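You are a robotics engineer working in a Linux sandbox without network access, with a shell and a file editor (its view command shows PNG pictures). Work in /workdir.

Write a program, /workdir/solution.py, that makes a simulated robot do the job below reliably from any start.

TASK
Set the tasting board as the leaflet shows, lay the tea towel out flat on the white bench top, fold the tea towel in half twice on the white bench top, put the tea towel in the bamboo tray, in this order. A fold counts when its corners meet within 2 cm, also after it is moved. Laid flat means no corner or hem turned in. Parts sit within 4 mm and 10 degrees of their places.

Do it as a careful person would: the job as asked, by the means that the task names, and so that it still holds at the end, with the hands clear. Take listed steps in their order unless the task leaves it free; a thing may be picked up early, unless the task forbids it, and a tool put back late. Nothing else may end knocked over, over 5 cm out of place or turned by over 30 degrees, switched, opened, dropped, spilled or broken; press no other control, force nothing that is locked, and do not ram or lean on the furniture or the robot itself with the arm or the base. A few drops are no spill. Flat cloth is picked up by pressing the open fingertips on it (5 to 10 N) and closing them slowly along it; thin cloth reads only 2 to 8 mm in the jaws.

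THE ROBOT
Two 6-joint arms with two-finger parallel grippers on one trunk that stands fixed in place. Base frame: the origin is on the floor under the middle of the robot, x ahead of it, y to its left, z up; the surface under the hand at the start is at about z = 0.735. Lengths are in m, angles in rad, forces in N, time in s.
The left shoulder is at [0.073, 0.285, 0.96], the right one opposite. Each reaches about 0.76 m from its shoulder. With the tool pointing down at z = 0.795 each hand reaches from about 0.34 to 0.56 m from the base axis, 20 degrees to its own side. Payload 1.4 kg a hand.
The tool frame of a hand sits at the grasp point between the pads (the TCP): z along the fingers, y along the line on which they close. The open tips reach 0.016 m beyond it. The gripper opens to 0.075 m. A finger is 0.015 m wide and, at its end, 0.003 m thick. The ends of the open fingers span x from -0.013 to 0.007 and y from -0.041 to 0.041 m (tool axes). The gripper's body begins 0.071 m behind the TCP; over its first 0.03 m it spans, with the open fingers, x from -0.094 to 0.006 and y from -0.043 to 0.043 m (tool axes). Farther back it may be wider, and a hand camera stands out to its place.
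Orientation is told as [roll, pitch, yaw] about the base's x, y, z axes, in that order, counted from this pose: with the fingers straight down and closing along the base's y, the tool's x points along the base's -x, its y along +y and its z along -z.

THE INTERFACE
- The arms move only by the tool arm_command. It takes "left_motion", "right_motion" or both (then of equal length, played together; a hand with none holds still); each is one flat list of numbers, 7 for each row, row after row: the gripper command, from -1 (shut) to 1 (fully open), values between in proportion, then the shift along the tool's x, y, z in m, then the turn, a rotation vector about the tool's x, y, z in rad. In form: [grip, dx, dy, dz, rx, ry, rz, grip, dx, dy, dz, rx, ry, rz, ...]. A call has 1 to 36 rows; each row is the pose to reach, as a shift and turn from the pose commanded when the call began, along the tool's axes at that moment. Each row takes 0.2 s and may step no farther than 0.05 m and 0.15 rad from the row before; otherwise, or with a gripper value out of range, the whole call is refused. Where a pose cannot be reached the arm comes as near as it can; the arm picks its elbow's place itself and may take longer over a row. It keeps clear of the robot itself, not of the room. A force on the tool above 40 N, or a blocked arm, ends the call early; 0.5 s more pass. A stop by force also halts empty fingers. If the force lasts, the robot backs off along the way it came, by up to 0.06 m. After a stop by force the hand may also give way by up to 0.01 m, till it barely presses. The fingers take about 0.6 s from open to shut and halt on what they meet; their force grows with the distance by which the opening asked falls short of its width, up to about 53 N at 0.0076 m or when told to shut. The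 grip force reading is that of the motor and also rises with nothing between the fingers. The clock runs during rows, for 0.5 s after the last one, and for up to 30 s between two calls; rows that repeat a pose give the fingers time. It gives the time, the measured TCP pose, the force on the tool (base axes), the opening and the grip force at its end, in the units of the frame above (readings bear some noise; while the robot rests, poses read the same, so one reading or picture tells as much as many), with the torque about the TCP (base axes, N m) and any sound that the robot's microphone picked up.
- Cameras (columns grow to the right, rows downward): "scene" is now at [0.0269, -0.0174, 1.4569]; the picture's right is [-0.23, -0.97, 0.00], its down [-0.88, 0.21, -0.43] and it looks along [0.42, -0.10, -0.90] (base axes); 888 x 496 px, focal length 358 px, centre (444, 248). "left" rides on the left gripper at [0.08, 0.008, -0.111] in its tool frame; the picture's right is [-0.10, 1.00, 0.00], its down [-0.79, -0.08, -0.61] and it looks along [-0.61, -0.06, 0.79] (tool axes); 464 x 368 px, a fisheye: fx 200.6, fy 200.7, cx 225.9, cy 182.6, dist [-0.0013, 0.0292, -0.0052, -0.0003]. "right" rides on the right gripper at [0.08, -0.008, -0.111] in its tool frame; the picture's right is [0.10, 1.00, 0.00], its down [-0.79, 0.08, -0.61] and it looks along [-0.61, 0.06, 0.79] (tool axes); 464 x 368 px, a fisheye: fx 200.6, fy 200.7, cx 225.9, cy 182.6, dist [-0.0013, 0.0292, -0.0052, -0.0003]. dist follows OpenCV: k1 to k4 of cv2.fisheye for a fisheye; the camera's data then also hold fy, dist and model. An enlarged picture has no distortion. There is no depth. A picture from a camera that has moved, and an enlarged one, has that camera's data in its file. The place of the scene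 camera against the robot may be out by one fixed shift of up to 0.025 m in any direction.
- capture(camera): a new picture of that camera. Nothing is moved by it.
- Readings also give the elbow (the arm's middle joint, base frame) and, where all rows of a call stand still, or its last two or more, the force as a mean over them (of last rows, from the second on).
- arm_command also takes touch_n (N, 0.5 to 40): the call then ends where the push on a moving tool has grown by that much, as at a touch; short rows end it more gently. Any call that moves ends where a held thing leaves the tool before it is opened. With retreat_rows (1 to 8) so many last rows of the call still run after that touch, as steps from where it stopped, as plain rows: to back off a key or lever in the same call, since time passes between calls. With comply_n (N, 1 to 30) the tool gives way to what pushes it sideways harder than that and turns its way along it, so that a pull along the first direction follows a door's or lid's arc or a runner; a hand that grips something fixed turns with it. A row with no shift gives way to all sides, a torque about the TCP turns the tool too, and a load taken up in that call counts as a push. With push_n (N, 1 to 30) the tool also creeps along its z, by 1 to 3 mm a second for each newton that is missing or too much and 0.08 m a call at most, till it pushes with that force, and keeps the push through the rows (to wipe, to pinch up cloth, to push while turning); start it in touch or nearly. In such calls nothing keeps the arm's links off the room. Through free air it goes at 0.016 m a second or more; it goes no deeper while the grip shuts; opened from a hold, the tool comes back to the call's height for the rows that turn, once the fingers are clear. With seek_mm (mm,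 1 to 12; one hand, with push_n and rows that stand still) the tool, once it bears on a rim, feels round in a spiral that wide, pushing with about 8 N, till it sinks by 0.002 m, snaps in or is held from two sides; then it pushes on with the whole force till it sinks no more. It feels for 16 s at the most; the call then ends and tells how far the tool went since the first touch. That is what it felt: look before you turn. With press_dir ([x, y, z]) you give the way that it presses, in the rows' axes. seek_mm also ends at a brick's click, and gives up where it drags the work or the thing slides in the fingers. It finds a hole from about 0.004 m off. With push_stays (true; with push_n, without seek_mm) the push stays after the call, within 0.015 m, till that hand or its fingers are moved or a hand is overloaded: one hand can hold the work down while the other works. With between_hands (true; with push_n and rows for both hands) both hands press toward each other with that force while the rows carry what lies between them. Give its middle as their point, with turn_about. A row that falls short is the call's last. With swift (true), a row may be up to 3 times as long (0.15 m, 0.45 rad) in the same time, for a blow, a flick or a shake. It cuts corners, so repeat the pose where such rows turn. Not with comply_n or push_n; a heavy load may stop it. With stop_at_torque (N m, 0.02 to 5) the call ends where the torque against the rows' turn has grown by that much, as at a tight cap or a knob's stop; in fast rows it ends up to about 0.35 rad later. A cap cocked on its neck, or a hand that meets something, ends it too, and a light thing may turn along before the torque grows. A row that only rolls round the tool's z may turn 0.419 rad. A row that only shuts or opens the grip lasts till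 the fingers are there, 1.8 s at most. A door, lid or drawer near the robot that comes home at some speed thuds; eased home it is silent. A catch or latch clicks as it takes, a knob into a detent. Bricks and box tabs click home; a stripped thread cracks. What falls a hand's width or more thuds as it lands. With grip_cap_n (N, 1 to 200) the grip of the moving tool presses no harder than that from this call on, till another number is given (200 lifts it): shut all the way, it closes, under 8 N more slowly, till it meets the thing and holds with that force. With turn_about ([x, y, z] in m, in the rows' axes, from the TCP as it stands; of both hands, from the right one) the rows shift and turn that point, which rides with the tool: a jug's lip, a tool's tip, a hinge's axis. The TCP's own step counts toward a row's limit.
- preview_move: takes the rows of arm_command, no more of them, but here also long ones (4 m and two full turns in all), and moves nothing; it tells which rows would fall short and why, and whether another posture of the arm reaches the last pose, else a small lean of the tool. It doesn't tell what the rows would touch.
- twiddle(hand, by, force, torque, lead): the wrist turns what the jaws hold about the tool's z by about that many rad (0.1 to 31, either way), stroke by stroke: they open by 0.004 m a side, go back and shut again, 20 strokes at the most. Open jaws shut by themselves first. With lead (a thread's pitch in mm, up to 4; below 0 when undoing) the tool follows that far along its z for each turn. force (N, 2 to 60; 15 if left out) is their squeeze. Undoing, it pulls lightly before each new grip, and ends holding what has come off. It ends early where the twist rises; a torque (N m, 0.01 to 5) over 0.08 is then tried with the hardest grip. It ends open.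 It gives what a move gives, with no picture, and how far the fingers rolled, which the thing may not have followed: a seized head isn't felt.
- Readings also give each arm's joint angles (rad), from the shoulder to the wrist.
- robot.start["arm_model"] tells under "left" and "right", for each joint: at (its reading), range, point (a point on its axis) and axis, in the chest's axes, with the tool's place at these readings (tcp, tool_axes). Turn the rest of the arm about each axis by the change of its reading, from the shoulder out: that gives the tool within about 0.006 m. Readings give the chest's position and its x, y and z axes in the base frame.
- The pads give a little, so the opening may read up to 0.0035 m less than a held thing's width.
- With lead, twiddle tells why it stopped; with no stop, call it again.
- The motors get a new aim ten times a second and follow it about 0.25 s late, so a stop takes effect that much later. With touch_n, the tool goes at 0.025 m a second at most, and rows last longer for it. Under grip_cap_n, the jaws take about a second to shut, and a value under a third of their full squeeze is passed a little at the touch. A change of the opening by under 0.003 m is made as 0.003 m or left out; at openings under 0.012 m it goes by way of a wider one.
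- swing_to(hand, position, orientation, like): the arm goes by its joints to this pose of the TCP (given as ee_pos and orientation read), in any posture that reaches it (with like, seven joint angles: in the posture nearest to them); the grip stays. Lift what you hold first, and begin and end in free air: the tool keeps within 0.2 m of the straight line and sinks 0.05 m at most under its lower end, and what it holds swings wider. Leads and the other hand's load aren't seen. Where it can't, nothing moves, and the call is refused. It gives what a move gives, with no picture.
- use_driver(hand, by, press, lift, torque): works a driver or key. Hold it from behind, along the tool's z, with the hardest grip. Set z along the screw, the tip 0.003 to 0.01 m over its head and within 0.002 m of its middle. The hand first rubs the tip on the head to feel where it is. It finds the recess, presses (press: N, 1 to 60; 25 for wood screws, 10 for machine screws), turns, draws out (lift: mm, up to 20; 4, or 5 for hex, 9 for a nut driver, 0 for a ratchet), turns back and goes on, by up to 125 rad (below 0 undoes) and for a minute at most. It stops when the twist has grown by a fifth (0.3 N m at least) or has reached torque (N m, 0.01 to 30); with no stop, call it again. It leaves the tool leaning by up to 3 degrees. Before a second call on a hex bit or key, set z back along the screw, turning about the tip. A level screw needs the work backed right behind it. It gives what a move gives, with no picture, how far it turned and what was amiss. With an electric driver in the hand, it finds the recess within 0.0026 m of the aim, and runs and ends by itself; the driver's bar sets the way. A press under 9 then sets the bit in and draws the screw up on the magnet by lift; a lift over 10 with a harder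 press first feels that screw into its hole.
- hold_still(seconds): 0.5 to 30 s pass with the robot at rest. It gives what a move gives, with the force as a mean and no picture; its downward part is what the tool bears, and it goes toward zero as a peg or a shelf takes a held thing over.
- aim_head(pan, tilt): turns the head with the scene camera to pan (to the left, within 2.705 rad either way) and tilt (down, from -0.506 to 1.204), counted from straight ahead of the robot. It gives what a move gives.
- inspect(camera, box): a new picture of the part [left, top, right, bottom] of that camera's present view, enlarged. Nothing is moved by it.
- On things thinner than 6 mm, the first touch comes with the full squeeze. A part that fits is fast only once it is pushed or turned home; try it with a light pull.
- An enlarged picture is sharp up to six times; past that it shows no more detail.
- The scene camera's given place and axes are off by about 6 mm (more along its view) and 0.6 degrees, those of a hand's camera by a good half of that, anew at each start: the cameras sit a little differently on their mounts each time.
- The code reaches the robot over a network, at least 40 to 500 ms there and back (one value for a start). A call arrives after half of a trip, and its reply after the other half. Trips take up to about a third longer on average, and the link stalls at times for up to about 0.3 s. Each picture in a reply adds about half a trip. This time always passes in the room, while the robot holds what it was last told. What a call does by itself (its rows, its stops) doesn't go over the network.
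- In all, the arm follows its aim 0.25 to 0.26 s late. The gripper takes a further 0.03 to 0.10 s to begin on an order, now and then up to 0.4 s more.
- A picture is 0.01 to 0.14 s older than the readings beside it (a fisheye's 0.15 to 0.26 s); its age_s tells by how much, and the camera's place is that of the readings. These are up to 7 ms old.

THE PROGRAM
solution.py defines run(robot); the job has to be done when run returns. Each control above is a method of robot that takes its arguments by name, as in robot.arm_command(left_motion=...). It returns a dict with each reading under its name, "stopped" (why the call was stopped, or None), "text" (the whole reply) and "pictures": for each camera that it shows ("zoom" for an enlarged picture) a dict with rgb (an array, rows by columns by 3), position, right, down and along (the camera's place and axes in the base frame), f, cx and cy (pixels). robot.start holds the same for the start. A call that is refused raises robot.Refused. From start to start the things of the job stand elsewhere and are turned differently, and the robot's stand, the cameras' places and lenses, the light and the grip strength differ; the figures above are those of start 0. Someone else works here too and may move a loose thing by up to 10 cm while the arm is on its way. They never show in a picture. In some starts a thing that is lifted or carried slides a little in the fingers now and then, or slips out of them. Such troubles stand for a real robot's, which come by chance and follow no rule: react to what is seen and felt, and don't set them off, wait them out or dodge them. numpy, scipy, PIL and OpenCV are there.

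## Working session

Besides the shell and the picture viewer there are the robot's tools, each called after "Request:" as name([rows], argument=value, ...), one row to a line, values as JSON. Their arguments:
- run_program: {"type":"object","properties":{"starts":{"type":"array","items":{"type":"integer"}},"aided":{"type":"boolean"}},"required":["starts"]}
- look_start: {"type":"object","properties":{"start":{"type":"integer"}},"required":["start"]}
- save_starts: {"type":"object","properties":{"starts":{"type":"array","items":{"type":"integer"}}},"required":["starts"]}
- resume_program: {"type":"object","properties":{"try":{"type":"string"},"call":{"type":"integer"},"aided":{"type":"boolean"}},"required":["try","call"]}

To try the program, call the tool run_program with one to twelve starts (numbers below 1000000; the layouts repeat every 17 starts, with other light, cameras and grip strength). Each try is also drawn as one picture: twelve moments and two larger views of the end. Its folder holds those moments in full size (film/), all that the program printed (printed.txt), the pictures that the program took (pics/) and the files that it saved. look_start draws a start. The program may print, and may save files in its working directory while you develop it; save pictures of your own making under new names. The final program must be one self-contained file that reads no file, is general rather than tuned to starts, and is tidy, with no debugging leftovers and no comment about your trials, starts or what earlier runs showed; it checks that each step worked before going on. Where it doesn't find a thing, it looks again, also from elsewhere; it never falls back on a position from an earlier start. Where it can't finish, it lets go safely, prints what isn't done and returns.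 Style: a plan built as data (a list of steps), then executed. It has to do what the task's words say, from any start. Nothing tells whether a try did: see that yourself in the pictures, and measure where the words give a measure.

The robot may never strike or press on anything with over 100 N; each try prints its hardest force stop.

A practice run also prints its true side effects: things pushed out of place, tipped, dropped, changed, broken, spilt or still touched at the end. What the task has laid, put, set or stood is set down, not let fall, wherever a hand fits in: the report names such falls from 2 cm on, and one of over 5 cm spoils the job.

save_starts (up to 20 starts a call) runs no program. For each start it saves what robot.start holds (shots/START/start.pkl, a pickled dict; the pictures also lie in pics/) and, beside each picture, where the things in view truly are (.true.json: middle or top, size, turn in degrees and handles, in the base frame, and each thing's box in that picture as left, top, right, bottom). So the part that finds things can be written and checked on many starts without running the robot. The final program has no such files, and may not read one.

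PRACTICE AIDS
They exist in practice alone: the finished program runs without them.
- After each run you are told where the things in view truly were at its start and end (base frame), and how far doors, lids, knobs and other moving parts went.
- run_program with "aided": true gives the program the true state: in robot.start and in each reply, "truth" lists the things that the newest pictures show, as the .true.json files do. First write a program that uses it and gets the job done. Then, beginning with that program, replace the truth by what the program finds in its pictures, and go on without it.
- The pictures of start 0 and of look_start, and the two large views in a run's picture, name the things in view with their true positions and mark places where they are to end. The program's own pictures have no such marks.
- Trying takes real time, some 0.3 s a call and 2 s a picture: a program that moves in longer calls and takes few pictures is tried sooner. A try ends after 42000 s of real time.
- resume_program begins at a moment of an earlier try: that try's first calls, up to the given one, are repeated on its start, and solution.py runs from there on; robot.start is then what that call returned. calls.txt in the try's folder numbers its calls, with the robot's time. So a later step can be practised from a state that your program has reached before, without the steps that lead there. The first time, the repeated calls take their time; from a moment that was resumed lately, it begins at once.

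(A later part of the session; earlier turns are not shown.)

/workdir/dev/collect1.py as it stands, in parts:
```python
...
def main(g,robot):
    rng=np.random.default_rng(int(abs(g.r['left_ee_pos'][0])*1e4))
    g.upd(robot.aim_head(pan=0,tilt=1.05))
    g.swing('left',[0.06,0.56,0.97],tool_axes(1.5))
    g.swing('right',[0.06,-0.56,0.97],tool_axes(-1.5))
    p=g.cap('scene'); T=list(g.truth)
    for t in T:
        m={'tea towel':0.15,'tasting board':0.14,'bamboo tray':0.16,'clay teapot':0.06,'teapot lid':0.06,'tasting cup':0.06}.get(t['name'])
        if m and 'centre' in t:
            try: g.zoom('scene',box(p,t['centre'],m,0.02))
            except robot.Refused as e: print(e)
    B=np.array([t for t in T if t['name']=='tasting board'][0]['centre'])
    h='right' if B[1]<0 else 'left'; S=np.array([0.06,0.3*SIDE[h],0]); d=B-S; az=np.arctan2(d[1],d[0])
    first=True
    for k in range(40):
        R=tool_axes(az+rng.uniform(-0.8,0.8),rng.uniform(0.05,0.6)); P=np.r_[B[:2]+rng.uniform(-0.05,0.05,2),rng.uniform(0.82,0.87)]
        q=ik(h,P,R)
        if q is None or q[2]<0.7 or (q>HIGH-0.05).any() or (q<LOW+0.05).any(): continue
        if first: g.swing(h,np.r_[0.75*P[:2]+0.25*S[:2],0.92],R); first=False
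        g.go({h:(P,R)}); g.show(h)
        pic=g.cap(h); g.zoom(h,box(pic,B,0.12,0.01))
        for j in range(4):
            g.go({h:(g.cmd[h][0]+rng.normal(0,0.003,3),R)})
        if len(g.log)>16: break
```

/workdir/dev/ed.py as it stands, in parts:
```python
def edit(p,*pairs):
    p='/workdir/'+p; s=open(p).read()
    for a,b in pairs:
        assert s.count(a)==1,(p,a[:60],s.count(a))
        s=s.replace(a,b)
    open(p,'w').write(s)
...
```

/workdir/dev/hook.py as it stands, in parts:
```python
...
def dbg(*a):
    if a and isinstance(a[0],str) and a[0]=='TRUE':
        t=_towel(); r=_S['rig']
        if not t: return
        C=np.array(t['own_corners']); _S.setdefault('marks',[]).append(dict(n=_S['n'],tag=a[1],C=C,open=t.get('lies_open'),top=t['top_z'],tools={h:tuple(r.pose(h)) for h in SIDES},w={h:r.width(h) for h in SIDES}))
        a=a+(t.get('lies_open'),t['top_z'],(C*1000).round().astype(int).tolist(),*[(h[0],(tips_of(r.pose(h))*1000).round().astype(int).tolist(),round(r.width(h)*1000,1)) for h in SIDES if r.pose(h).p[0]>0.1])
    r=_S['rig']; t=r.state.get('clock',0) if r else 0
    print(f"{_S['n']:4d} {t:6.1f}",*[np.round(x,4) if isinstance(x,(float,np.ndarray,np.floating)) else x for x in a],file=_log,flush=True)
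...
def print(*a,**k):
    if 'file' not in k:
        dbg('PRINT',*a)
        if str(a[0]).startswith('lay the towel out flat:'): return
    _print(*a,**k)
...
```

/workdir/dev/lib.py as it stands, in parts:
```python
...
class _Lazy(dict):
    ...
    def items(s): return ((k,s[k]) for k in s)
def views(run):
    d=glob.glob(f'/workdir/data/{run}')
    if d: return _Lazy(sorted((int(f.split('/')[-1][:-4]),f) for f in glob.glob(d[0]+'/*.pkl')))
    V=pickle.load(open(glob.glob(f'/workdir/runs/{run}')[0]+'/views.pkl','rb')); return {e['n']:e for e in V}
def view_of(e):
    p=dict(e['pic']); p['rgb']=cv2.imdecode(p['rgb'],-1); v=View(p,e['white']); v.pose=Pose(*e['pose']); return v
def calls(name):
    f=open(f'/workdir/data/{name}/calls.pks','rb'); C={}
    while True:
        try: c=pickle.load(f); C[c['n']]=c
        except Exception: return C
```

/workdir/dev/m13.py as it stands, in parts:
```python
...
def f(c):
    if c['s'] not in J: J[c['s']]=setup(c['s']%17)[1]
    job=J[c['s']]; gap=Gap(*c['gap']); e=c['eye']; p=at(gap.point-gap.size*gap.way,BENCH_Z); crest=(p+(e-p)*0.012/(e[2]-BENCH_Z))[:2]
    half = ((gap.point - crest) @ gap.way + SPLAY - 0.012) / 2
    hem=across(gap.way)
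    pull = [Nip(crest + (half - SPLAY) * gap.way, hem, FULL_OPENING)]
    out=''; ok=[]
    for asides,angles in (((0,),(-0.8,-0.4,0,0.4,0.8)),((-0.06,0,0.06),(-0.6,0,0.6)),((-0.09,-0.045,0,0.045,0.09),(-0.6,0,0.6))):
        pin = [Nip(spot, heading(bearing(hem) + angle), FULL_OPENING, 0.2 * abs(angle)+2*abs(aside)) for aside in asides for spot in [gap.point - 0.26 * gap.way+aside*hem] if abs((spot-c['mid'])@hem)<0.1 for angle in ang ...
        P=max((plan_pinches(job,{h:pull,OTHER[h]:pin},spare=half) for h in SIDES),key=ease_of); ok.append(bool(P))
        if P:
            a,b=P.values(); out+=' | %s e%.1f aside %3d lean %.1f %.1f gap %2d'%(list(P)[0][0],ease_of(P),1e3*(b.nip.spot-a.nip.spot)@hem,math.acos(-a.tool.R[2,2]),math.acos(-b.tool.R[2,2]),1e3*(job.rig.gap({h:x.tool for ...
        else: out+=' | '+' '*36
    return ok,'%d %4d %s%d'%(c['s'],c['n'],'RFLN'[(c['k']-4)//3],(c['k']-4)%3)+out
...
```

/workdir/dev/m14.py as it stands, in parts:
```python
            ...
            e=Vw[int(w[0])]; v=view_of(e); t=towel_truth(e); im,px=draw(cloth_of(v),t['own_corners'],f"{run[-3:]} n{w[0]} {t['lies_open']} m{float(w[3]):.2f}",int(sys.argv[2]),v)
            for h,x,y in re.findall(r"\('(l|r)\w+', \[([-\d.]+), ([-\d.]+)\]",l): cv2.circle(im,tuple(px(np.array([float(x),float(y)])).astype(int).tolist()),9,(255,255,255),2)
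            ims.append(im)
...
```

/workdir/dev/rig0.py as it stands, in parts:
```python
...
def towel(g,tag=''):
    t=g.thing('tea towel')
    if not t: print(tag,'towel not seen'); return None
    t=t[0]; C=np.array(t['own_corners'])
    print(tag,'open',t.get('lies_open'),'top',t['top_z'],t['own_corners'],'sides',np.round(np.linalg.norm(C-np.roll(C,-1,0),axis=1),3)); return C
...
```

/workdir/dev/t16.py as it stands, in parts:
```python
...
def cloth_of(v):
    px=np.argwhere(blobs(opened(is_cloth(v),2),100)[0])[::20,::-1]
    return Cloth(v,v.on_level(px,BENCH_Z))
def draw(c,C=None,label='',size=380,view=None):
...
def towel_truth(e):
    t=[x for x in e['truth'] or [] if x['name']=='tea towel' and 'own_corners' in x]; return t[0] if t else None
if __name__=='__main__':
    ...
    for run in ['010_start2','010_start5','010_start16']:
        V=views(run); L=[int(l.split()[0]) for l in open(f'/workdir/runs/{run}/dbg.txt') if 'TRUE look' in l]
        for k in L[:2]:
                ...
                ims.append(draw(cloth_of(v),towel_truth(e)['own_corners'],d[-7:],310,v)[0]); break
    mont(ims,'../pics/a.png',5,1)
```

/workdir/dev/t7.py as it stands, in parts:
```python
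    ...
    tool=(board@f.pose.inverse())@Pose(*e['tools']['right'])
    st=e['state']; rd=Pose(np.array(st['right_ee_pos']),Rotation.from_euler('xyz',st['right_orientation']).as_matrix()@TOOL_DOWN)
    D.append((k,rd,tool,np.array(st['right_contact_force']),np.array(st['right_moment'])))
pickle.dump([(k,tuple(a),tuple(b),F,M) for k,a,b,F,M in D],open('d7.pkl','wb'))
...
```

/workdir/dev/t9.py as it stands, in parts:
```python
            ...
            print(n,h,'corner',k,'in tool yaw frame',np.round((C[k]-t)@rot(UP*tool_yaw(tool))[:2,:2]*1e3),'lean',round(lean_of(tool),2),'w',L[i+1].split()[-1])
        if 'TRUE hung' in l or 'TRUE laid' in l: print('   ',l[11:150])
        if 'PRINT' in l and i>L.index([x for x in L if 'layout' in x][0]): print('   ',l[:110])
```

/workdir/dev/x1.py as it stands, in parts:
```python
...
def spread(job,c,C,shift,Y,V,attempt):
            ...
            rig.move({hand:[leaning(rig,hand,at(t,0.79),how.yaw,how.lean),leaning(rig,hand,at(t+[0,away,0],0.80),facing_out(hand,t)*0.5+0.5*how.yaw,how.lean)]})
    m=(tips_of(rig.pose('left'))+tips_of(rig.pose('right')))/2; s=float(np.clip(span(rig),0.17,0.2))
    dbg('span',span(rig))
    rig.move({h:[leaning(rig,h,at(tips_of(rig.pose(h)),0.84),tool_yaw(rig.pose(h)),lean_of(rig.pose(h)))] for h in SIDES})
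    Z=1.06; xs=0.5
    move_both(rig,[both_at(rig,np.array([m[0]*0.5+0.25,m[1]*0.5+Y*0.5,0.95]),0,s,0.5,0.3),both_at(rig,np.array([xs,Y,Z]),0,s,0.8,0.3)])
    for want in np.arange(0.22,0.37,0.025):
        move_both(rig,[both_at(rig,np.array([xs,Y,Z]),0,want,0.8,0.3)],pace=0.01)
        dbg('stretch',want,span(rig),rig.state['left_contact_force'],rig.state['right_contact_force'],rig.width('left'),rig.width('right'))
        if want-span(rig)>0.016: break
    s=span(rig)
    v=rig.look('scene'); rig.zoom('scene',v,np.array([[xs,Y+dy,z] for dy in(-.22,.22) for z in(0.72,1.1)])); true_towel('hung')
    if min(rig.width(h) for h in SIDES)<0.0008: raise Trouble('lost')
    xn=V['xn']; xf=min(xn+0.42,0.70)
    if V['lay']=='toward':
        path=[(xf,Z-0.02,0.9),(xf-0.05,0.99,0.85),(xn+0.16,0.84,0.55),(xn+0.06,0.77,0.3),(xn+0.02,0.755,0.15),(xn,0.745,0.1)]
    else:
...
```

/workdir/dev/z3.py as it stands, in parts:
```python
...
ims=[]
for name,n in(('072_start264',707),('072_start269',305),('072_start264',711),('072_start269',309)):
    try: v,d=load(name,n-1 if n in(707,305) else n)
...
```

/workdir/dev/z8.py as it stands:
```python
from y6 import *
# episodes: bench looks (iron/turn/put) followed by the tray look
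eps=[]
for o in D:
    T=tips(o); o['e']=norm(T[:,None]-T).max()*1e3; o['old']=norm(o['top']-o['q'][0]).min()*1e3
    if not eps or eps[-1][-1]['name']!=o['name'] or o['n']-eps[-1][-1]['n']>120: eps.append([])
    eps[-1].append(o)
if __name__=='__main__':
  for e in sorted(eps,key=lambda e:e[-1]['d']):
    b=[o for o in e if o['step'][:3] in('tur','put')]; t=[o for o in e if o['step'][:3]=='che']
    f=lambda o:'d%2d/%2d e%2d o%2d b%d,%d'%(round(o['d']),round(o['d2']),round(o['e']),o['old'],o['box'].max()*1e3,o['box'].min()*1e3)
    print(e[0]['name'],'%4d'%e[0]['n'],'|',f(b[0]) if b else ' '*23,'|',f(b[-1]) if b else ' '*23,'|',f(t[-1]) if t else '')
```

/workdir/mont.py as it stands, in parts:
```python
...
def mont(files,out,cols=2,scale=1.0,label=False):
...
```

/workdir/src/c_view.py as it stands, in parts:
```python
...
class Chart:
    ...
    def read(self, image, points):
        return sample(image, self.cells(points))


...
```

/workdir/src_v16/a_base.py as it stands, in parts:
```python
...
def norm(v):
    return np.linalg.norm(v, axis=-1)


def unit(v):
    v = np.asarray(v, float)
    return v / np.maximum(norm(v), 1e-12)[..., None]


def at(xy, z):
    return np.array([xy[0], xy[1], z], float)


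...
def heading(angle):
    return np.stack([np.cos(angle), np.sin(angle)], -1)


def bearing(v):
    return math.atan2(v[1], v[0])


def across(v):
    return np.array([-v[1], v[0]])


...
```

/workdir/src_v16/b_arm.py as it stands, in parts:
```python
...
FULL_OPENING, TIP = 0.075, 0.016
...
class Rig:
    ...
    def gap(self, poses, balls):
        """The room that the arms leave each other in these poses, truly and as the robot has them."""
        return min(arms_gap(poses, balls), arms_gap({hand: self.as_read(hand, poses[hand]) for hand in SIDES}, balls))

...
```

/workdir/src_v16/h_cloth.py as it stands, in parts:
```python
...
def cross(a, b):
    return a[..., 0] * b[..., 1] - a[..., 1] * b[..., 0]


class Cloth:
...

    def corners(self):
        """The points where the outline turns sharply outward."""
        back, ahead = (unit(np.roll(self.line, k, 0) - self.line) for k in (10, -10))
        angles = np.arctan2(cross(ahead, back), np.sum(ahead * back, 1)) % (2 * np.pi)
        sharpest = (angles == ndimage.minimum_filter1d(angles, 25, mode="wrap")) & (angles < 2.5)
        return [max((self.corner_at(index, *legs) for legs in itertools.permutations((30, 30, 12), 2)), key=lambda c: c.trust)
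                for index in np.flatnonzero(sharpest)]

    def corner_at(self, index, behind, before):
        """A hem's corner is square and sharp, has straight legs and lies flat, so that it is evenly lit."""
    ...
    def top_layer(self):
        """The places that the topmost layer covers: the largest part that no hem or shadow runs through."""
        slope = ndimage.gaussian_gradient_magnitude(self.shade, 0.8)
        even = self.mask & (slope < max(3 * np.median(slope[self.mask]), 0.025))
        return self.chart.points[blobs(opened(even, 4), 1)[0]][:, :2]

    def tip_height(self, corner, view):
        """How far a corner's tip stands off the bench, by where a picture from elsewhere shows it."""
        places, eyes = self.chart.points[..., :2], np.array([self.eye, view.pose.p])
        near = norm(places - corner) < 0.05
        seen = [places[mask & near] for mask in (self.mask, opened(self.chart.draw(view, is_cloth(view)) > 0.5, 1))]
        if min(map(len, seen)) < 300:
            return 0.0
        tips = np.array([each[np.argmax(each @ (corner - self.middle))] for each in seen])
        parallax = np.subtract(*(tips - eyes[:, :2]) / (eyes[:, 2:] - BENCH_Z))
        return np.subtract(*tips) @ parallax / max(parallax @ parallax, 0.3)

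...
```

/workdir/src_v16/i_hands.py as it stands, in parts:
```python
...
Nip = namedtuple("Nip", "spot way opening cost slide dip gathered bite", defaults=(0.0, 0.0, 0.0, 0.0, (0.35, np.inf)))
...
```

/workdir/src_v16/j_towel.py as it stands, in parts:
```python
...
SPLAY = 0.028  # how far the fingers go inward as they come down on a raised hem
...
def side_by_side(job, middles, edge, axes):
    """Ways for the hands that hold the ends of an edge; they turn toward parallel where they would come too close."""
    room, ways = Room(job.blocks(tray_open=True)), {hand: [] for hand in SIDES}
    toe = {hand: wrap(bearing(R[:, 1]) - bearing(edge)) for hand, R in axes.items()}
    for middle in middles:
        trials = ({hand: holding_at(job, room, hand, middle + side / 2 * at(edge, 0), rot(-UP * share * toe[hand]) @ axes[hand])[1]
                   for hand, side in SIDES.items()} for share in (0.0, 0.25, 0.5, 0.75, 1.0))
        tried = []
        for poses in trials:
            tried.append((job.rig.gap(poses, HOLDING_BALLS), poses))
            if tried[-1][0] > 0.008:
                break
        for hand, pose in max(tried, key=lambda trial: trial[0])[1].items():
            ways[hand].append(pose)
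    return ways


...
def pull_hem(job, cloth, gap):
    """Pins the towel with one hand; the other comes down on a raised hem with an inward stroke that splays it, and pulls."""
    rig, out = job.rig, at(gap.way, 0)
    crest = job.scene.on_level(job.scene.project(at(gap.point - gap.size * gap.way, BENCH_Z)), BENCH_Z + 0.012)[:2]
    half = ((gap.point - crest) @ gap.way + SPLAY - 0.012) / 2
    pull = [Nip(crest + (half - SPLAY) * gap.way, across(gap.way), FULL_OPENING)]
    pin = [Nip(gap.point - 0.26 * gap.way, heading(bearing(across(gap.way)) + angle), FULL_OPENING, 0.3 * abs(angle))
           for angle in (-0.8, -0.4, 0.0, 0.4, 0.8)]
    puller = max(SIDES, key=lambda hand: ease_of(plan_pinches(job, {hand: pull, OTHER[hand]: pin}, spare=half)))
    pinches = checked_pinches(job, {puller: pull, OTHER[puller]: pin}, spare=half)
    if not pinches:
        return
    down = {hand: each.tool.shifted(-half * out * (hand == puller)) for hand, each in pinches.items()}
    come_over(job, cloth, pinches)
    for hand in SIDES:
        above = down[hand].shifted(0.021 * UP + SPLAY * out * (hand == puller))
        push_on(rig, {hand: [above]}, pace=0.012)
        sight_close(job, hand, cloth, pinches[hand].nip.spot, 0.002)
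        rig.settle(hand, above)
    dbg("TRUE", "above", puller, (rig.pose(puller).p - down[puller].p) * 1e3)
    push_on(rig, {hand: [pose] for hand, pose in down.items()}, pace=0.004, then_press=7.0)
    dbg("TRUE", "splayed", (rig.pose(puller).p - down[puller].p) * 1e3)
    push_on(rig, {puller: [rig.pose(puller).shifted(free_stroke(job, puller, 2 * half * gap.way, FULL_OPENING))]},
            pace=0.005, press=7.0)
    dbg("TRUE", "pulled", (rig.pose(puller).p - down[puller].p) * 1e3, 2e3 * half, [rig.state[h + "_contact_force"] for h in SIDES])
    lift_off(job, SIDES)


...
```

View /workdir/pics/a.png

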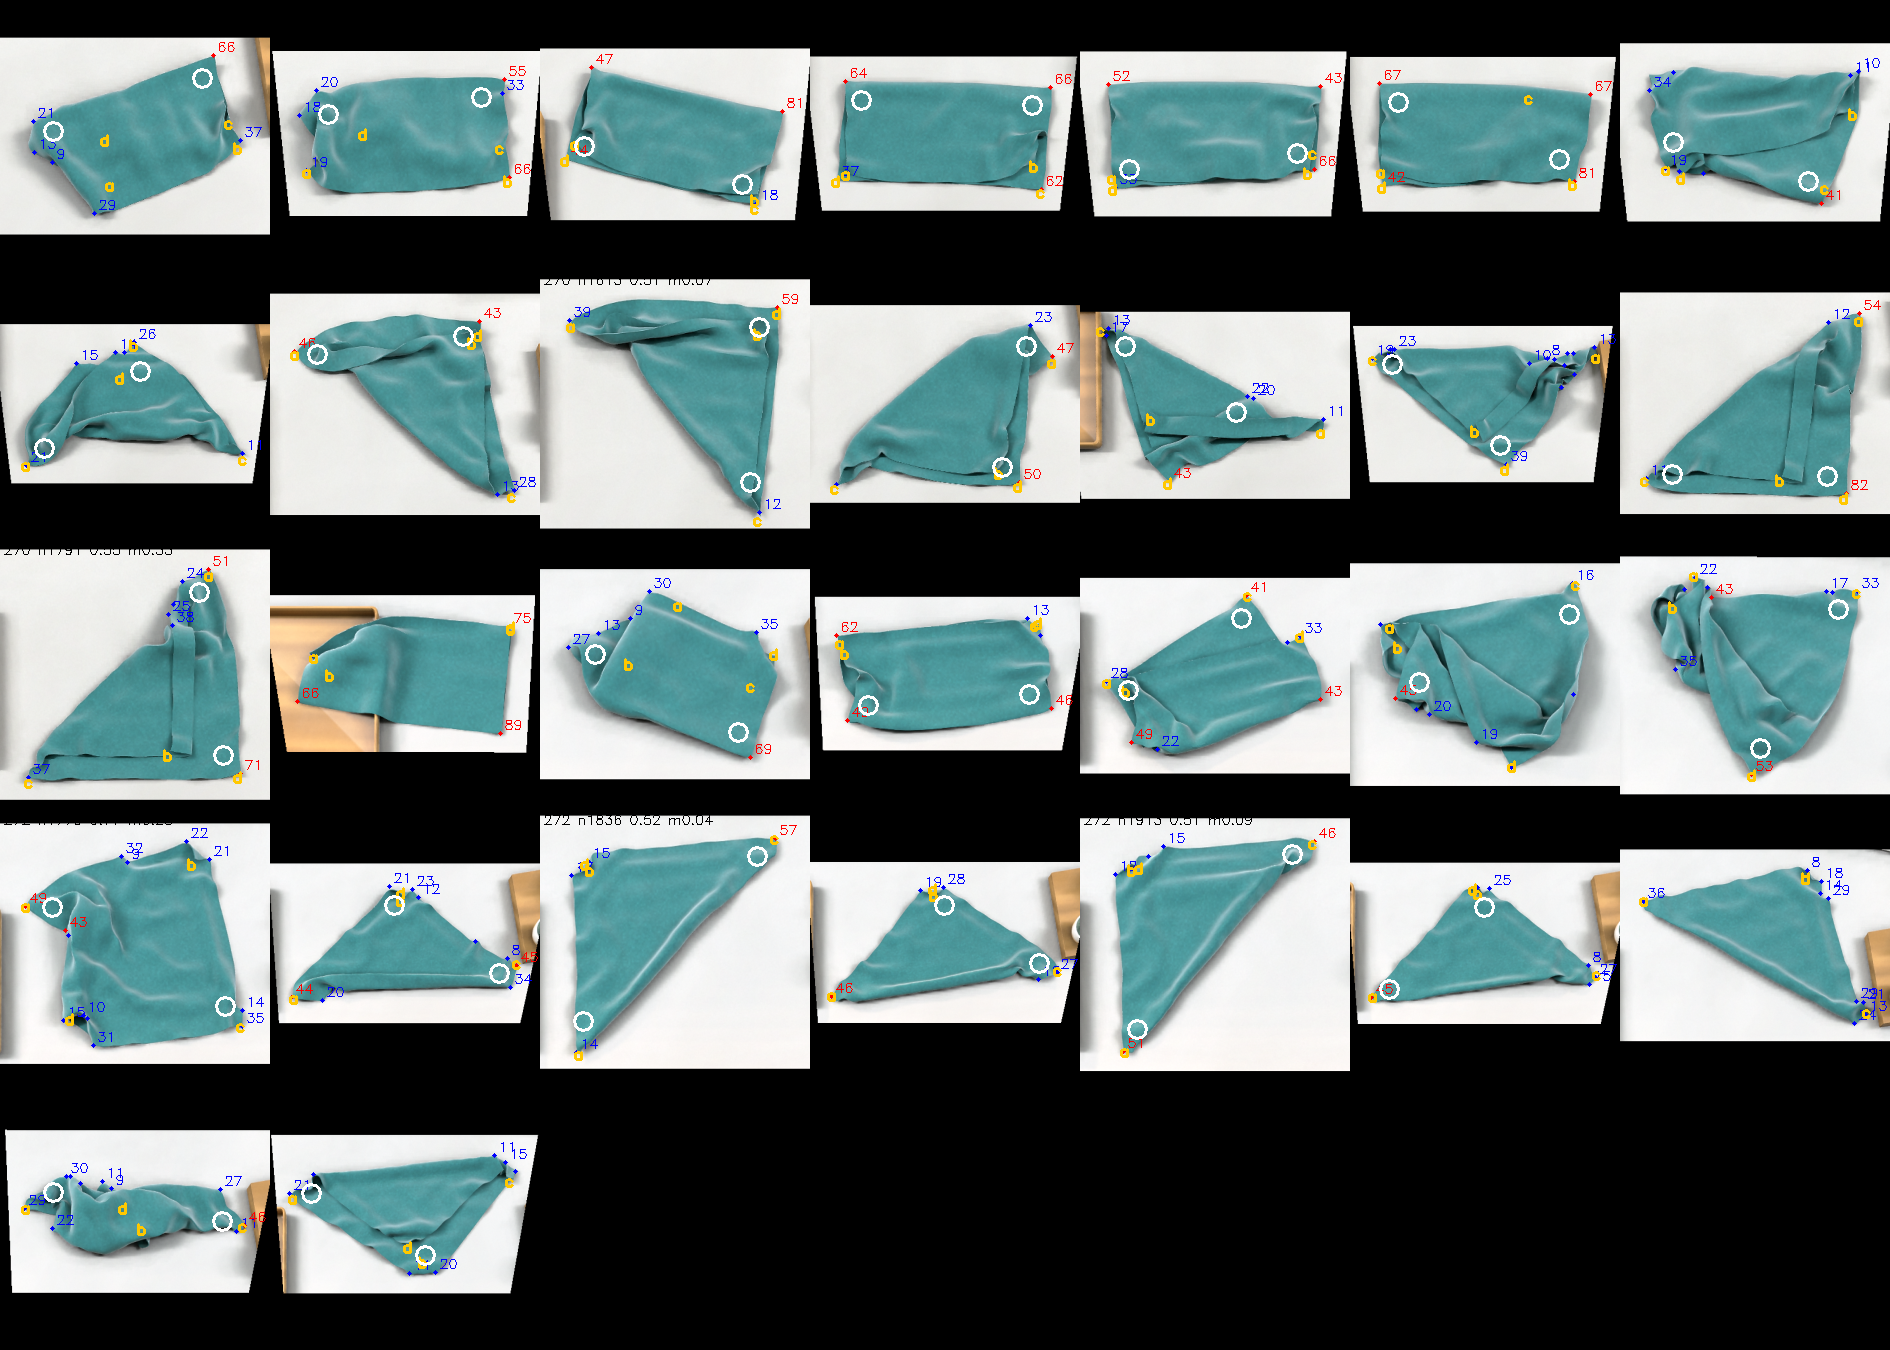

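```bash
cd /workdir/dev; cat > m15.py <<'E'
import sys,re,glob,ast,pickle,numpy as np,collections
R=[]
def corners(l): return np.array(ast.literal_eval(re.findall(r'\[\[-?\d+, -?\d+, -?\d+\].*?\]\]',l)[0]),float)
def hands(l): return {h:(np.array([x,y,z],float),float(w)) for h,x,y,z,w in re.findall(r"\('(l|r)', \[(-?\d+), (-?\d+), (-?\d+)\], ([\d.]+)\)",l)}
for d in sorted(sum((glob.glob('/workdir/runs/'+a+'*') for a in sys.argv[1:]),[])):
    cur=None
    for l in open(d+'/dbg.txt'):
        w=l.split()
        if len(w)<4 or not w[0].isdigit(): continue
        if w[2]=='LAY': cur=dict(run=d[-12:],n=w[0]) if w[3]=='lay_out' and w[4]=='0.011' else None
        elif cur is not None and w[2]=='TRUE':
            cur[w[3]]=(corners(l),hands(l),float(w[4]))
            if w[3]=='look': R.append(cur); cur=None
rows=[]
for c in R:
    if 'pressed' not in c or 'shut' not in c: continue
    for h in 'lr':
        C,H,o=c['pressed']; near=np.linalg.norm((C-H[h][0])[:,:2],axis=1)<55; w=c['shut'][1][h][1]
        held=int((np.linalg.norm(c['hung'][0]-c['hung'][1][h][0],axis=1)<65).sum()) if 'hung' in c else -1
        rows.append((int(near.sum()),41 if H[h][1]<44 else 48,w,held,o,c['look'][2]))
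rows=np.array(rows)
for n in (0,1,2):
  for op in (41,48):
    s=rows[(rows[:,0]==n)&(rows[:,1]==op)]; print('corners near',n,'open',op,'N',len(s),'empty',(s[:,2]<0.63).sum(),'held',sorted(collections.Counter(s[:,3].astype(int).tolist()).items()),'w quartiles',np.percentile(s[s[:,2]>0.63,2],[10,25,50,75,90]).round(1))
    if n==2:
        for k in (1,2): print('    held',k,np.sort(s[s[:,3]==k,2]))
E
python3 m15.py 072 064 063 062 061
```

```text
Traceback (most recent call last):
  File "/workdir/dev/m15.py", line 12, in <module>
    cur[w[3]]=(corners(l),hands(l),float(w[4]))
                                   ~~~~~^^^^^^
ValueError: could not convert string to float: '[[0.16,'
```

```bash
cd /workdir/dev; sed -i "s/cur\[w\[3\]\]=(corners(l),hands(l),float(w\[4\]))/cur[w[3]]=(corners(l),hands(l),float(w[4]) if w[3] in('look','pressed') else 0)/" m15.py; python3 m15.py 072 064 063 062 061
```

```text
corners near 0 open 41 N 99 empty 8 held [(-1, 20), (0, 67), (1, 12)] w quartiles [1.9 2.2 2.6 3.5 4.2]
corners near 0 open 48 N 110 empty 5 held [(-1, 12), (0, 56), (1, 39), (2, 3)] w quartiles [2.1 2.4 2.8 3.2 4.2]
corners near 1 open 41 N 409 empty 67 held [(-1, 133), (0, 25), (1, 246), (2, 5)] w quartiles [1.8 2.  2.2 2.8 4.2]
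corners near 1 open 48 N 416 empty 38 held [(-1, 73), (0, 19), (1, 309), (2, 15)] w quartiles [2.  2.2 2.6 3.2 4. ]
corners near 2 open 41 N 93 empty 9 held [(-1, 17), (0, 2), (1, 42), (2, 32)] w quartiles [1.9 2.2 2.6 3.4 4.6]
    held 1 [1.4 1.6 1.7 1.7 1.7 1.7 1.9 1.9 1.9 1.9 2.  2.  2.2 2.2 2.2 2.2 2.2 2.2
 2.2 2.2 2.2 2.2 2.3 2.3 2.4 2.5 2.6 2.7 2.7 2.7 2.7 2.9 3.  3.2 3.3 3.4
 3.4 3.5 4.5 4.6 4.8 8.3]
    held 2 [1.9 1.9 2.2 2.5 2.5 2.5 2.6 2.6 2.6 2.7 2.7 2.8 2.8 2.9 3.  3.1 3.2 3.2
 3.3 3.4 3.9 3.9 4.  4.5 4.5 4.5 4.6 4.8 4.8 5.1 8.5 9.3]
corners near 2 open 48 N 82 empty 1 held [(-1, 5), (0, 2), (1, 39), (2, 36)] w quartiles [2.2 2.5 2.9 3.7 4.8]
    held 1 [1.7 1.9 1.9 2.  2.  2.2 2.2 2.2 2.2 2.2 2.2 2.3 2.4 2.4 2.4 2.5 2.5 2.5
 2.6 2.6 2.6 2.7 2.7 2.8 2.8 2.8 2.9 2.9 3.1 3.3 3.6 3.7 3.9 4.2 4.3 4.4
 4.7 4.8 8.8]
    held 2 [2.2 2.3 2.4 2.4 2.5 2.5 2.7 2.7 2.9 2.9 2.9 3.  3.1 3.1 3.1 3.1 3.2 3.3
 3.3 3.4 3.5 3.6 3.6 3.7 3.8 3.9 3.9 4.  4.3 4.6 4.8 6.  6.1 6.2 6.7 7.8]
```

```bash
cd /workdir/dev; cat >> m15.py <<'E'
for op in (41,48):
    s=rows[rows[:,1]==op][::2]; ok=s[:,3]>=0
    print(op,len(s),'hung %.2f'%ok.mean(),'before %.2f after %.2f'%(s[:,4].mean(),s[:,5].mean()),'opened %.2f'%(s[:,5]>0.8).mean())
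E
python3 m15.py 072 064 | grep -v "held [12] \|^ [0-9]"; python3 m15.py 072 | tail -2;  python3 m15.py 063 062 061 | tail -2
```

```text
corners near 0 open 41 N 71 empty 6 held [(-1, 14), (0, 47), (1, 10)] w quartiles [2.  2.2 2.6 3.6 4.3]
corners near 0 open 48 N 77 empty 2 held [(-1, 6), (0, 43), (1, 27), (2, 1)] w quartiles [2.  2.4 2.8 3.2 4.2]
corners near 1 open 41 N 308 empty 40 held [(-1, 85), (0, 16), (1, 203), (2, 4)] w quartiles [1.8 2.  2.2 2.9 4.2]
corners near 1 open 48 N 319 empty 20 held [(-1, 43), (0, 12), (1, 252), (2, 12)] w quartiles [2.1 2.2 2.5 3.3 4.2]
corners near 2 open 41 N 75 empty 7 held [(-1, 9), (0, 1), (1, 35), (2, 30)] w quartiles [1.9 2.2 2.7 3.4 4.7]
corners near 2 open 48 N 66 empty 0 held [(-1, 1), (0, 2), (1, 32), (2, 31)] w quartiles [2.2 2.5 3.  3.9 5.4]
41 228 hung 0.76 before 0.51 after 0.59 opened 0.16
48 231 hung 0.89 before 0.51 after 0.57 opened 0.17
41 100 hung 0.82 before 0.50 after 0.58 opened 0.15
48 103 hung 0.86 before 0.50 after 0.56 opened 0.16
41 75 hung 0.59 before 0.53 after 0.59 opened 0.24
48 73 hung 0.73 before 0.52 after 0.60 opened 0.19
```

```bash
cd /workdir/dev; cat >> m15.py <<'E'
K=collections.defaultdict(list)
for c in R:
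    if 'pressed' not in c: K['aborted early'].append(c['look'][2]); continue
    if 'hung' not in c: K['no hold'].append(c['look'][2]); continue
    C,H,_=c['hung']; S=[np.flatnonzero(np.linalg.norm(C-H[h][0],axis=1)<65) for h in 'lr']; n=sorted(map(len,S))
    k=str(n) if n!=[1,1] else 'adjacent' if (S[0][0]-S[1][0])%2 else 'diagonal'
    K[k].append(c['look'][2])
    if k=='adjacent' and c['look'][2]<0.8 and c['run'][:3]=='072': K['list'].append((c['run'][-3:],c['n'],c['look'][2],int(np.linalg.norm(H['l'][0]-H['r'][0]))))
for k,v in K.items(): print(k,len(v),np.percentile(v,[10,25,50,75,90]).round(2) if k!='list' else v)
E
python3 m15.py 072 064 | tail -12
```

```text
41 228 hung 0.76 before 0.51 after 0.59 opened 0.16
48 231 hung 0.89 before 0.51 after 0.57 opened 0.17
diagonal 70 [0.38 0.43 0.47 0.53 0.58]
adjacent 149 [0.41 0.6  0.78 0.92 0.95]
no hold 80 [0.36 0.48 0.6  0.72 0.77]
[0, 1] 61 [0.38 0.43 0.52 0.6  0.7 ]
[1, 2] 61 [0.29 0.36 0.46 0.5  0.52]
[0, 2] 8 [0.32 0.37 0.38 0.42 0.45]
[0, 0] 26 [0.36 0.38 0.47 0.48 0.5 ]
[2, 2] 5 [0.35 0.37 0.41 0.48 0.49]
aborted early 3 [0.48 0.52 0.59 0.61 0.62]
list 31 [('262', '1546', 0.51, 152), ('262', '1605', 0.55, 142), ('262', '1635', 0.79, 212), ('262', '2389', 0.32, 167), ('263', '1081', 0.65, 226), ('263', '2036', 0.34, 238), ('263', '2322', 0.67, 263), ('263', '2357', 0.75, 226), ('264', '2313', 0.73, 225), ('266', '391', 0.69, 216), ('266', '426', 0.29, 164), ('266', '684', 0.6, 217), ('266', '2012', 0.52, 200), ('266', '2080', 0.75, 207), ('266', '2116', 0.66, 226), ('266', '2269', 0.77, 229), ('267', '1260', 0.47, 253), ('269', '356', 0.73, 170), ('269', '390', 0.6, 184), ('270', '1756', 0.55, 208), ('271', '325', 0.51, 186), ('271', '376', 0.79, 210), ('271', '550', 0.52, 203), ('271', '621', 0.45, 206), ('271',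 '1039', 0.59, 180), ('271', '1733', 0.26, 156), ('271', '1774', 0.33, 172), ('272', '1695', 0.47, 235), ('272', '1731', 0.77, 205), ('273', '466', 0.68, 267), ('273', '500', 0.34, 182)]
```

```bash
cd /workdir/dev; cat > m16.py <<'E'
from t16 import *
import re,ast
ims=[]
for a in sys.argv[3:]:
    s,n=a.split(':'); run='072_start'+s; Vw=views(run); L=[l for l in open(f'/workdir/runs/{run}/dbg.txt').read().split('\n') if len(l.split())>3 and l.split()[0].isdigit()]
    l=[l for l in L if l.split()[0]==n and l.split()[2]=='pair'][0]; nxt=[x for x in L if int(x.split()[0])>int(n) and 'TRUE look' in x][0].split()[0]
    hung=int([x for x in L if int(x.split()[0])>int(n) and 'TRUE hung' in x][0].split()[0]); CC=calls(run)
    print(a,[(round(norm(CC[k]['aim']['left'][0]-CC[k]['aim']['right'][0])*1e3),round(norm(np.subtract(CC[k]['st']['left_ee_pos'],CC[k]['st']['right_ee_pos']))*1e3),CC[k]['st']['left_contact_force'][1],CC[k]['st']['right_contact_force'][1]) for k in range(hung-2,hung+2) if k in CC])
    for k in (n,nxt):
        e=Vw[int(k)]; v=view_of(e); t=towel_truth(e); im,px=draw(cloth_of(v),t['own_corners'],'',int(sys.argv[2]),v); cv2.putText(im,f"{s} n{k} {t['lies_open']}",(3,14),0,.5,(0,0,255),1)
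        if k==n:
            for h,x,y in re.findall(r"\('(l|r)\w+', \[([-\d.]+), ([-\d.]+)\]",l): cv2.circle(im,tuple(px(np.array([float(x),float(y)])).astype(int).tolist()),9,(255,255,255),2)
        ims.append(im)
mont(ims,'../pics/a.png',int(sys.argv[1]),1)
E
python3 m16.py 6 290 262:1546 262:1605 262:2389 266:426 266:2012 269:356 269:390 271:325 271:550 271:621 271:1039 273:500
```

```text
262:1546 [(162, 132, -0.5, -1.0), (130, 154, -0.6, 3.1), (167, 160, -3.2, 3.0), (187, 148, 0.2, -1.1)]
262:1605 [(156, 116, -1.2, 0.4), (118, 150, -1.2, 3.0), (169, 153, -7.5, 4.7), (190, 138, -1.6, 1.8)]
262:2389 [(153, 159, -2.7, -0.6), (162, 164, -2.4, 3.2), (180, 170, -5.5, 4.8), (200, 143, 0.4, 2.4)]
266:426 [(164, 170, -0.5, 4.1), (171, 166, -3.9, 2.3), (195, 172, -5.9, 5.9), (213, 170, -0.2, 2.0)]
266:2012 [(190, 193, 0.5, 1.0), (198, 207, 0.4, 3.3), (212, 213, -3.9, 3.0), (231, 205, -1.2, 0.2)]
269:356 [(173, 186, 0.6, -4.0), (180, 193, -3.3, 4.5), (202, 197, -5.3, 3.3), (221, 187, -0.5, 0.7)]
269:390 [(175, 185, -1.9, 4.1), (190, 196, -1.9, 3.5), (212, 201, -4.6, 5.3), (233, 183, 2.6, -1.3)]
271:325 [(166, 178, -0.3, 0.8), (181, 188, -1.1, 3.3), (195, 198, -2.8, 4.5), (215, 183, -1.3, -0.5)]
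271:550 [(195, 210, -2.3, 1.9), (215, 216, -2.1, 1.8), (226, 221, -1.0, 4.3), (244, 212, 2.5, -1.4)]
271:621 [(195, 209, -0.5, 1.8), (213, 220, -2.2, 3.9), (234, 227, -3.9, 6.6), (256, 213, 1.3, -1.9)]
271:1039 [(170, 177, -0.9, 1.0), (180, 188, -1.0, 0.3), (193, 194, -4.3, 2.6), (214, 180, 1.0, -4.0)]
273:500 [(171, 139, -2.5, 0.5), (140, 148, -4.4, 2.0), (154, 157, -5.8, 3.0), (175, 144, -0.5, 1.9)]
```

View /workdir/pics/a.png

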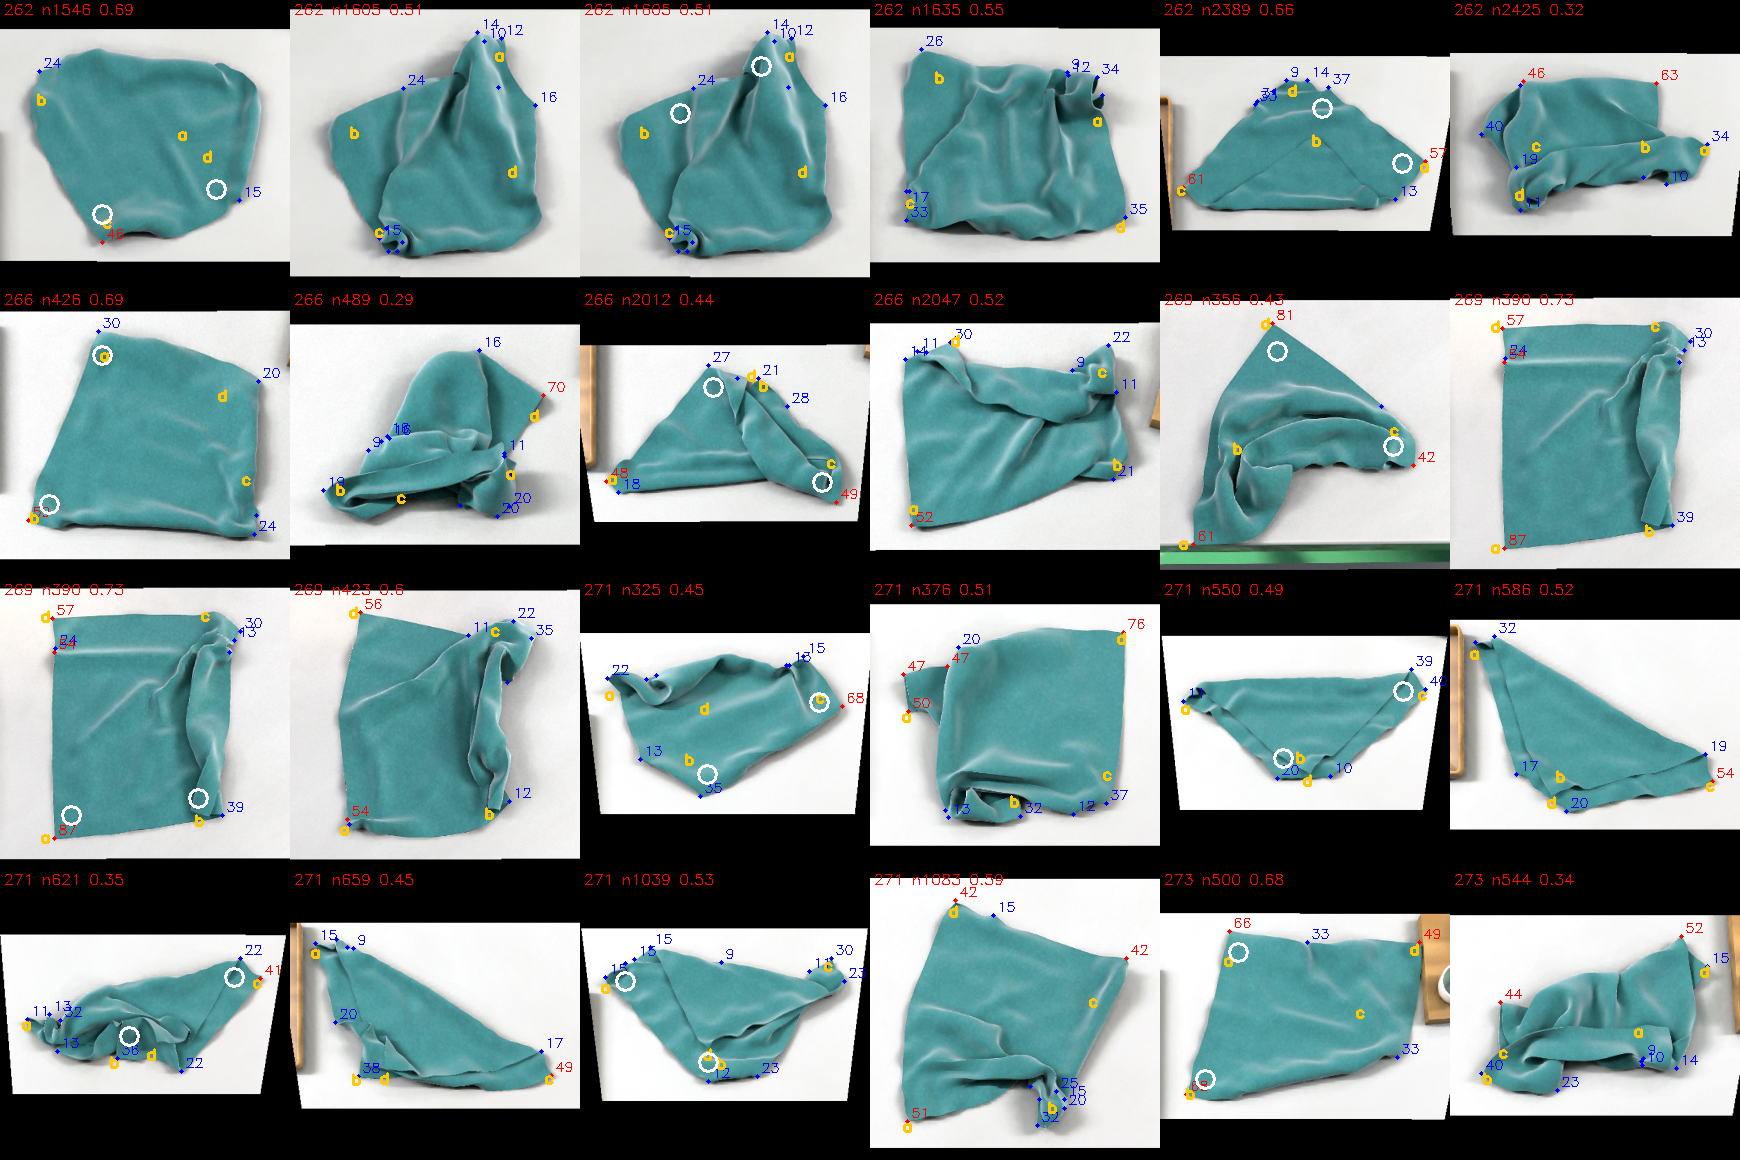

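```bash
cd /workdir; cp -r src src_v17; cd dev; cat > e3.py <<'E'
from ed import *
edit('src/j_towel.py',
('''    pull = [Nip(crest + (half - SPLAY) * gap.way, across(gap.way), FULL_OPENING)]
    pin = [Nip(gap.point - 0.26 * gap.way, heading(bearing(across(gap.way)) + angle), FULL_OPENING, 0.3 * abs(angle))
           for angle in (-0.8, -0.4, 0.0, 0.4, 0.8)]
''','''    pull = [Nip(crest + (half - SPLAY) * gap.way, hem, FULL_OPENING)]
    pin = [Nip(gap.point - 0.26 * gap.way + aside * hem, heading(bearing(hem) + angle), FULL_OPENING, 0.2 * abs(angle) + 4 * abs(aside))
           for aside in np.arange(-3, 4) * 0.03 for angle in (-0.6, 0.0, 0.6) if abs((gap.point - cloth.middle) @ hem + aside) < 0.1]
'''),
('''    rig, out = job.rig, at(gap.way, 0)
''','''    rig, out, hem = job.rig, at(gap.way, 0), across(gap.way)
'''),
('''for share in (0.0, 0.25, 0.5, 0.75, 1.0))
        tried = []''','''for share in np.arange(7) * 0.25)
        tried = []'''),
('if tried[-1][0] > 0.008:','if tried[-1][0] > 0.028:'))
edit('src/h_cloth.py',
('''    def corners(self):
        """The points where the outline turns sharply outward."""
        back, ahead = (unit(np.roll(self.line, k, 0) - self.line) for k in (10, -10))
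        angles = np.arctan2(cross(ahead, back), np.sum(ahead * back, 1)) % (2 * np.pi)
        sharpest = (angles == ndimage.minimum_filter1d(angles, 25, mode="wrap")) & (angles < 2.5)
        return [max((self.corner_at(index, *legs) for legs in itertools.permutations((30, 30, 12), 2)), key=lambda c: c.trust)
                for index in np.flatnonzero(sharpest)]
''','''    def turns(self, leg, spacing):
        """The indices at which the outline turns sharply outward, between legs of so many steps."""
        back, ahead = (unit(np.roll(self.line, k, 0) - self.line) for k in (leg, -leg))
        angles = np.arctan2(cross(ahead, back), np.sum(ahead * back, 1)) % (2 * np.pi)
        return np.flatnonzero((angles == ndimage.minimum_filter1d(angles, spacing, mode="wrap")) & (angles < 2.48))

    def corners(self):
        return [max((self.corner_at(index, *legs) for legs in itertools.permutations((30, 30, 12), 2)), key=lambda c: c.trust)
                for index in self.turns(10, 25)]
'''),
('''    def tip_height(self''','''    def tips_apart(self, corner):
        """How far apart the tips of the layers lie that show near a corner of the folded towel."""
        top, tips = self.top_layer(), self.line[self.turns(3, 5)]
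        tips = np.array([*tips[norm(tips - corner) < 0.06], top[np.argmin(norm(top - corner))] + 0.004 * unit(corner - self.middle)])
        return norm(tips[:, None] - tips).max()

    def tip_height(self'''))
E
python3 e3.py; cat > z10.py <<'E'
from z8 import *
for lim in (2.4,2.45,2.48,2.5):
  for tb,bb,tt,bt in ((12,160.5,19,172),(12,161,19,172),(14,161,19,172),(16,162,19,172),(12,161,20,170)):
    acc=[];rej=[]
    for e in eps:
        b=[o for o in e if o['step'][:3] in('tur','put')]; t=[o for o in e if o['step'][:3]=='che']
        if not(b and t): continue
        E=lambda o:(lambda T:norm(T[:,None]-T).max()*1e3)(tips(o,3,lim))
        ok=E(b[0])<=tb and b[0]['box'].max()*1e3<=bb and E(t[-1])<=tt and t[-1]['box'].max()*1e3<=bt
        (acc if ok else rej).append(round(t[-1]['d']))
    print(lim,tb,bb,tt,bt,sorted(acc),'missed',[x for x in sorted(rej) if x<=20])
E
python3 z10.py
```

```text
2.4 12 160.5 19 172 [8, 9, 9, 10, 11, 11, 13, 14, 15, 17, 20] missed [17, 18, 20]
2.4 12 161 19 172 [8, 9, 9, 10, 11, 11, 13, 14, 15, 17, 20] missed [17, 18, 20]
2.4 14 161 19 172 [8, 9, 9, 10, 11, 11, 13, 14, 15, 17, 20] missed [17, 18, 20]
2.4 16 162 19 172 [8, 9, 9, 10, 11, 11, 13, 14, 15, 17, 18, 20] missed [17, 20]
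2.4 12 161 20 170 [8, 9, 9, 10, 11, 11, 13, 14, 17, 20, 20, 21] missed [15, 17, 18]
2.45 12 160.5 19 172 [8, 9, 9, 10, 11, 11, 13, 14, 15, 17, 20] missed [17, 18, 20]
2.45 12 161 19 172 [8, 9, 9, 10, 11, 11, 13, 14, 15, 17, 20] missed [17, 18, 20]
2.45 14 161 19 172 [8, 9, 9, 10, 11, 11, 13, 14, 15, 17, 20] missed [17, 18, 20]
2.45 16 162 19 172 [8, 9, 9, 10, 11, 11, 13, 14, 15, 17, 18, 20] missed [17, 20]
2.45 12 161 20 170 [8, 9, 9, 10, 11, 11, 13, 14, 17, 20, 20, 21] missed [15, 17, 18]
2.48 12 160.5 19 172 [8, 9, 9, 10, 11, 11, 13, 14, 15, 17, 20] missed [17, 18, 20]
2.48 12 161 19 172 [8, 9, 9, 10, 11, 11, 13, 14, 15, 17, 20] missed [17, 18, 20]
2.48 14 161 19 172 [8, 9, 9, 10, 11, 11, 13, 14, 15, 17, 20] missed [17, 18, 20]
2.48 16 162 19 172 [8, 9, 9, 10, 11, 11, 13, 14, 15, 17, 18, 20] missed [17, 20]
2.48 12 161 20 170 [8, 9, 9, 10, 11, 11, 13, 14, 17, 20, 20, 21] missed [15, 17, 18]
2.5 12 160.5 19 172 [8, 9, 9, 10, 11, 11, 13, 14, 15, 17, 20] missed [17, 18, 20]
2.5 12 161 19 172 [8, 9, 9, 10, 11, 11, 13, 14, 15, 17, 20] missed [17, 18, 20]
2.5 14 161 19 172 [8, 9, 9, 10, 11, 11, 13, 14, 15, 17, 20] missed [17, 18, 20]
2.5 16 162 19 172 [8, 9, 9, 10, 11, 11, 13, 14, 15, 17, 18, 20] missed [17, 20]
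2.5 12 161 20 170 [8, 9, 9, 10, 11, 11, 13, 14, 17, 20, 20, 21] missed [15, 17, 18]
```

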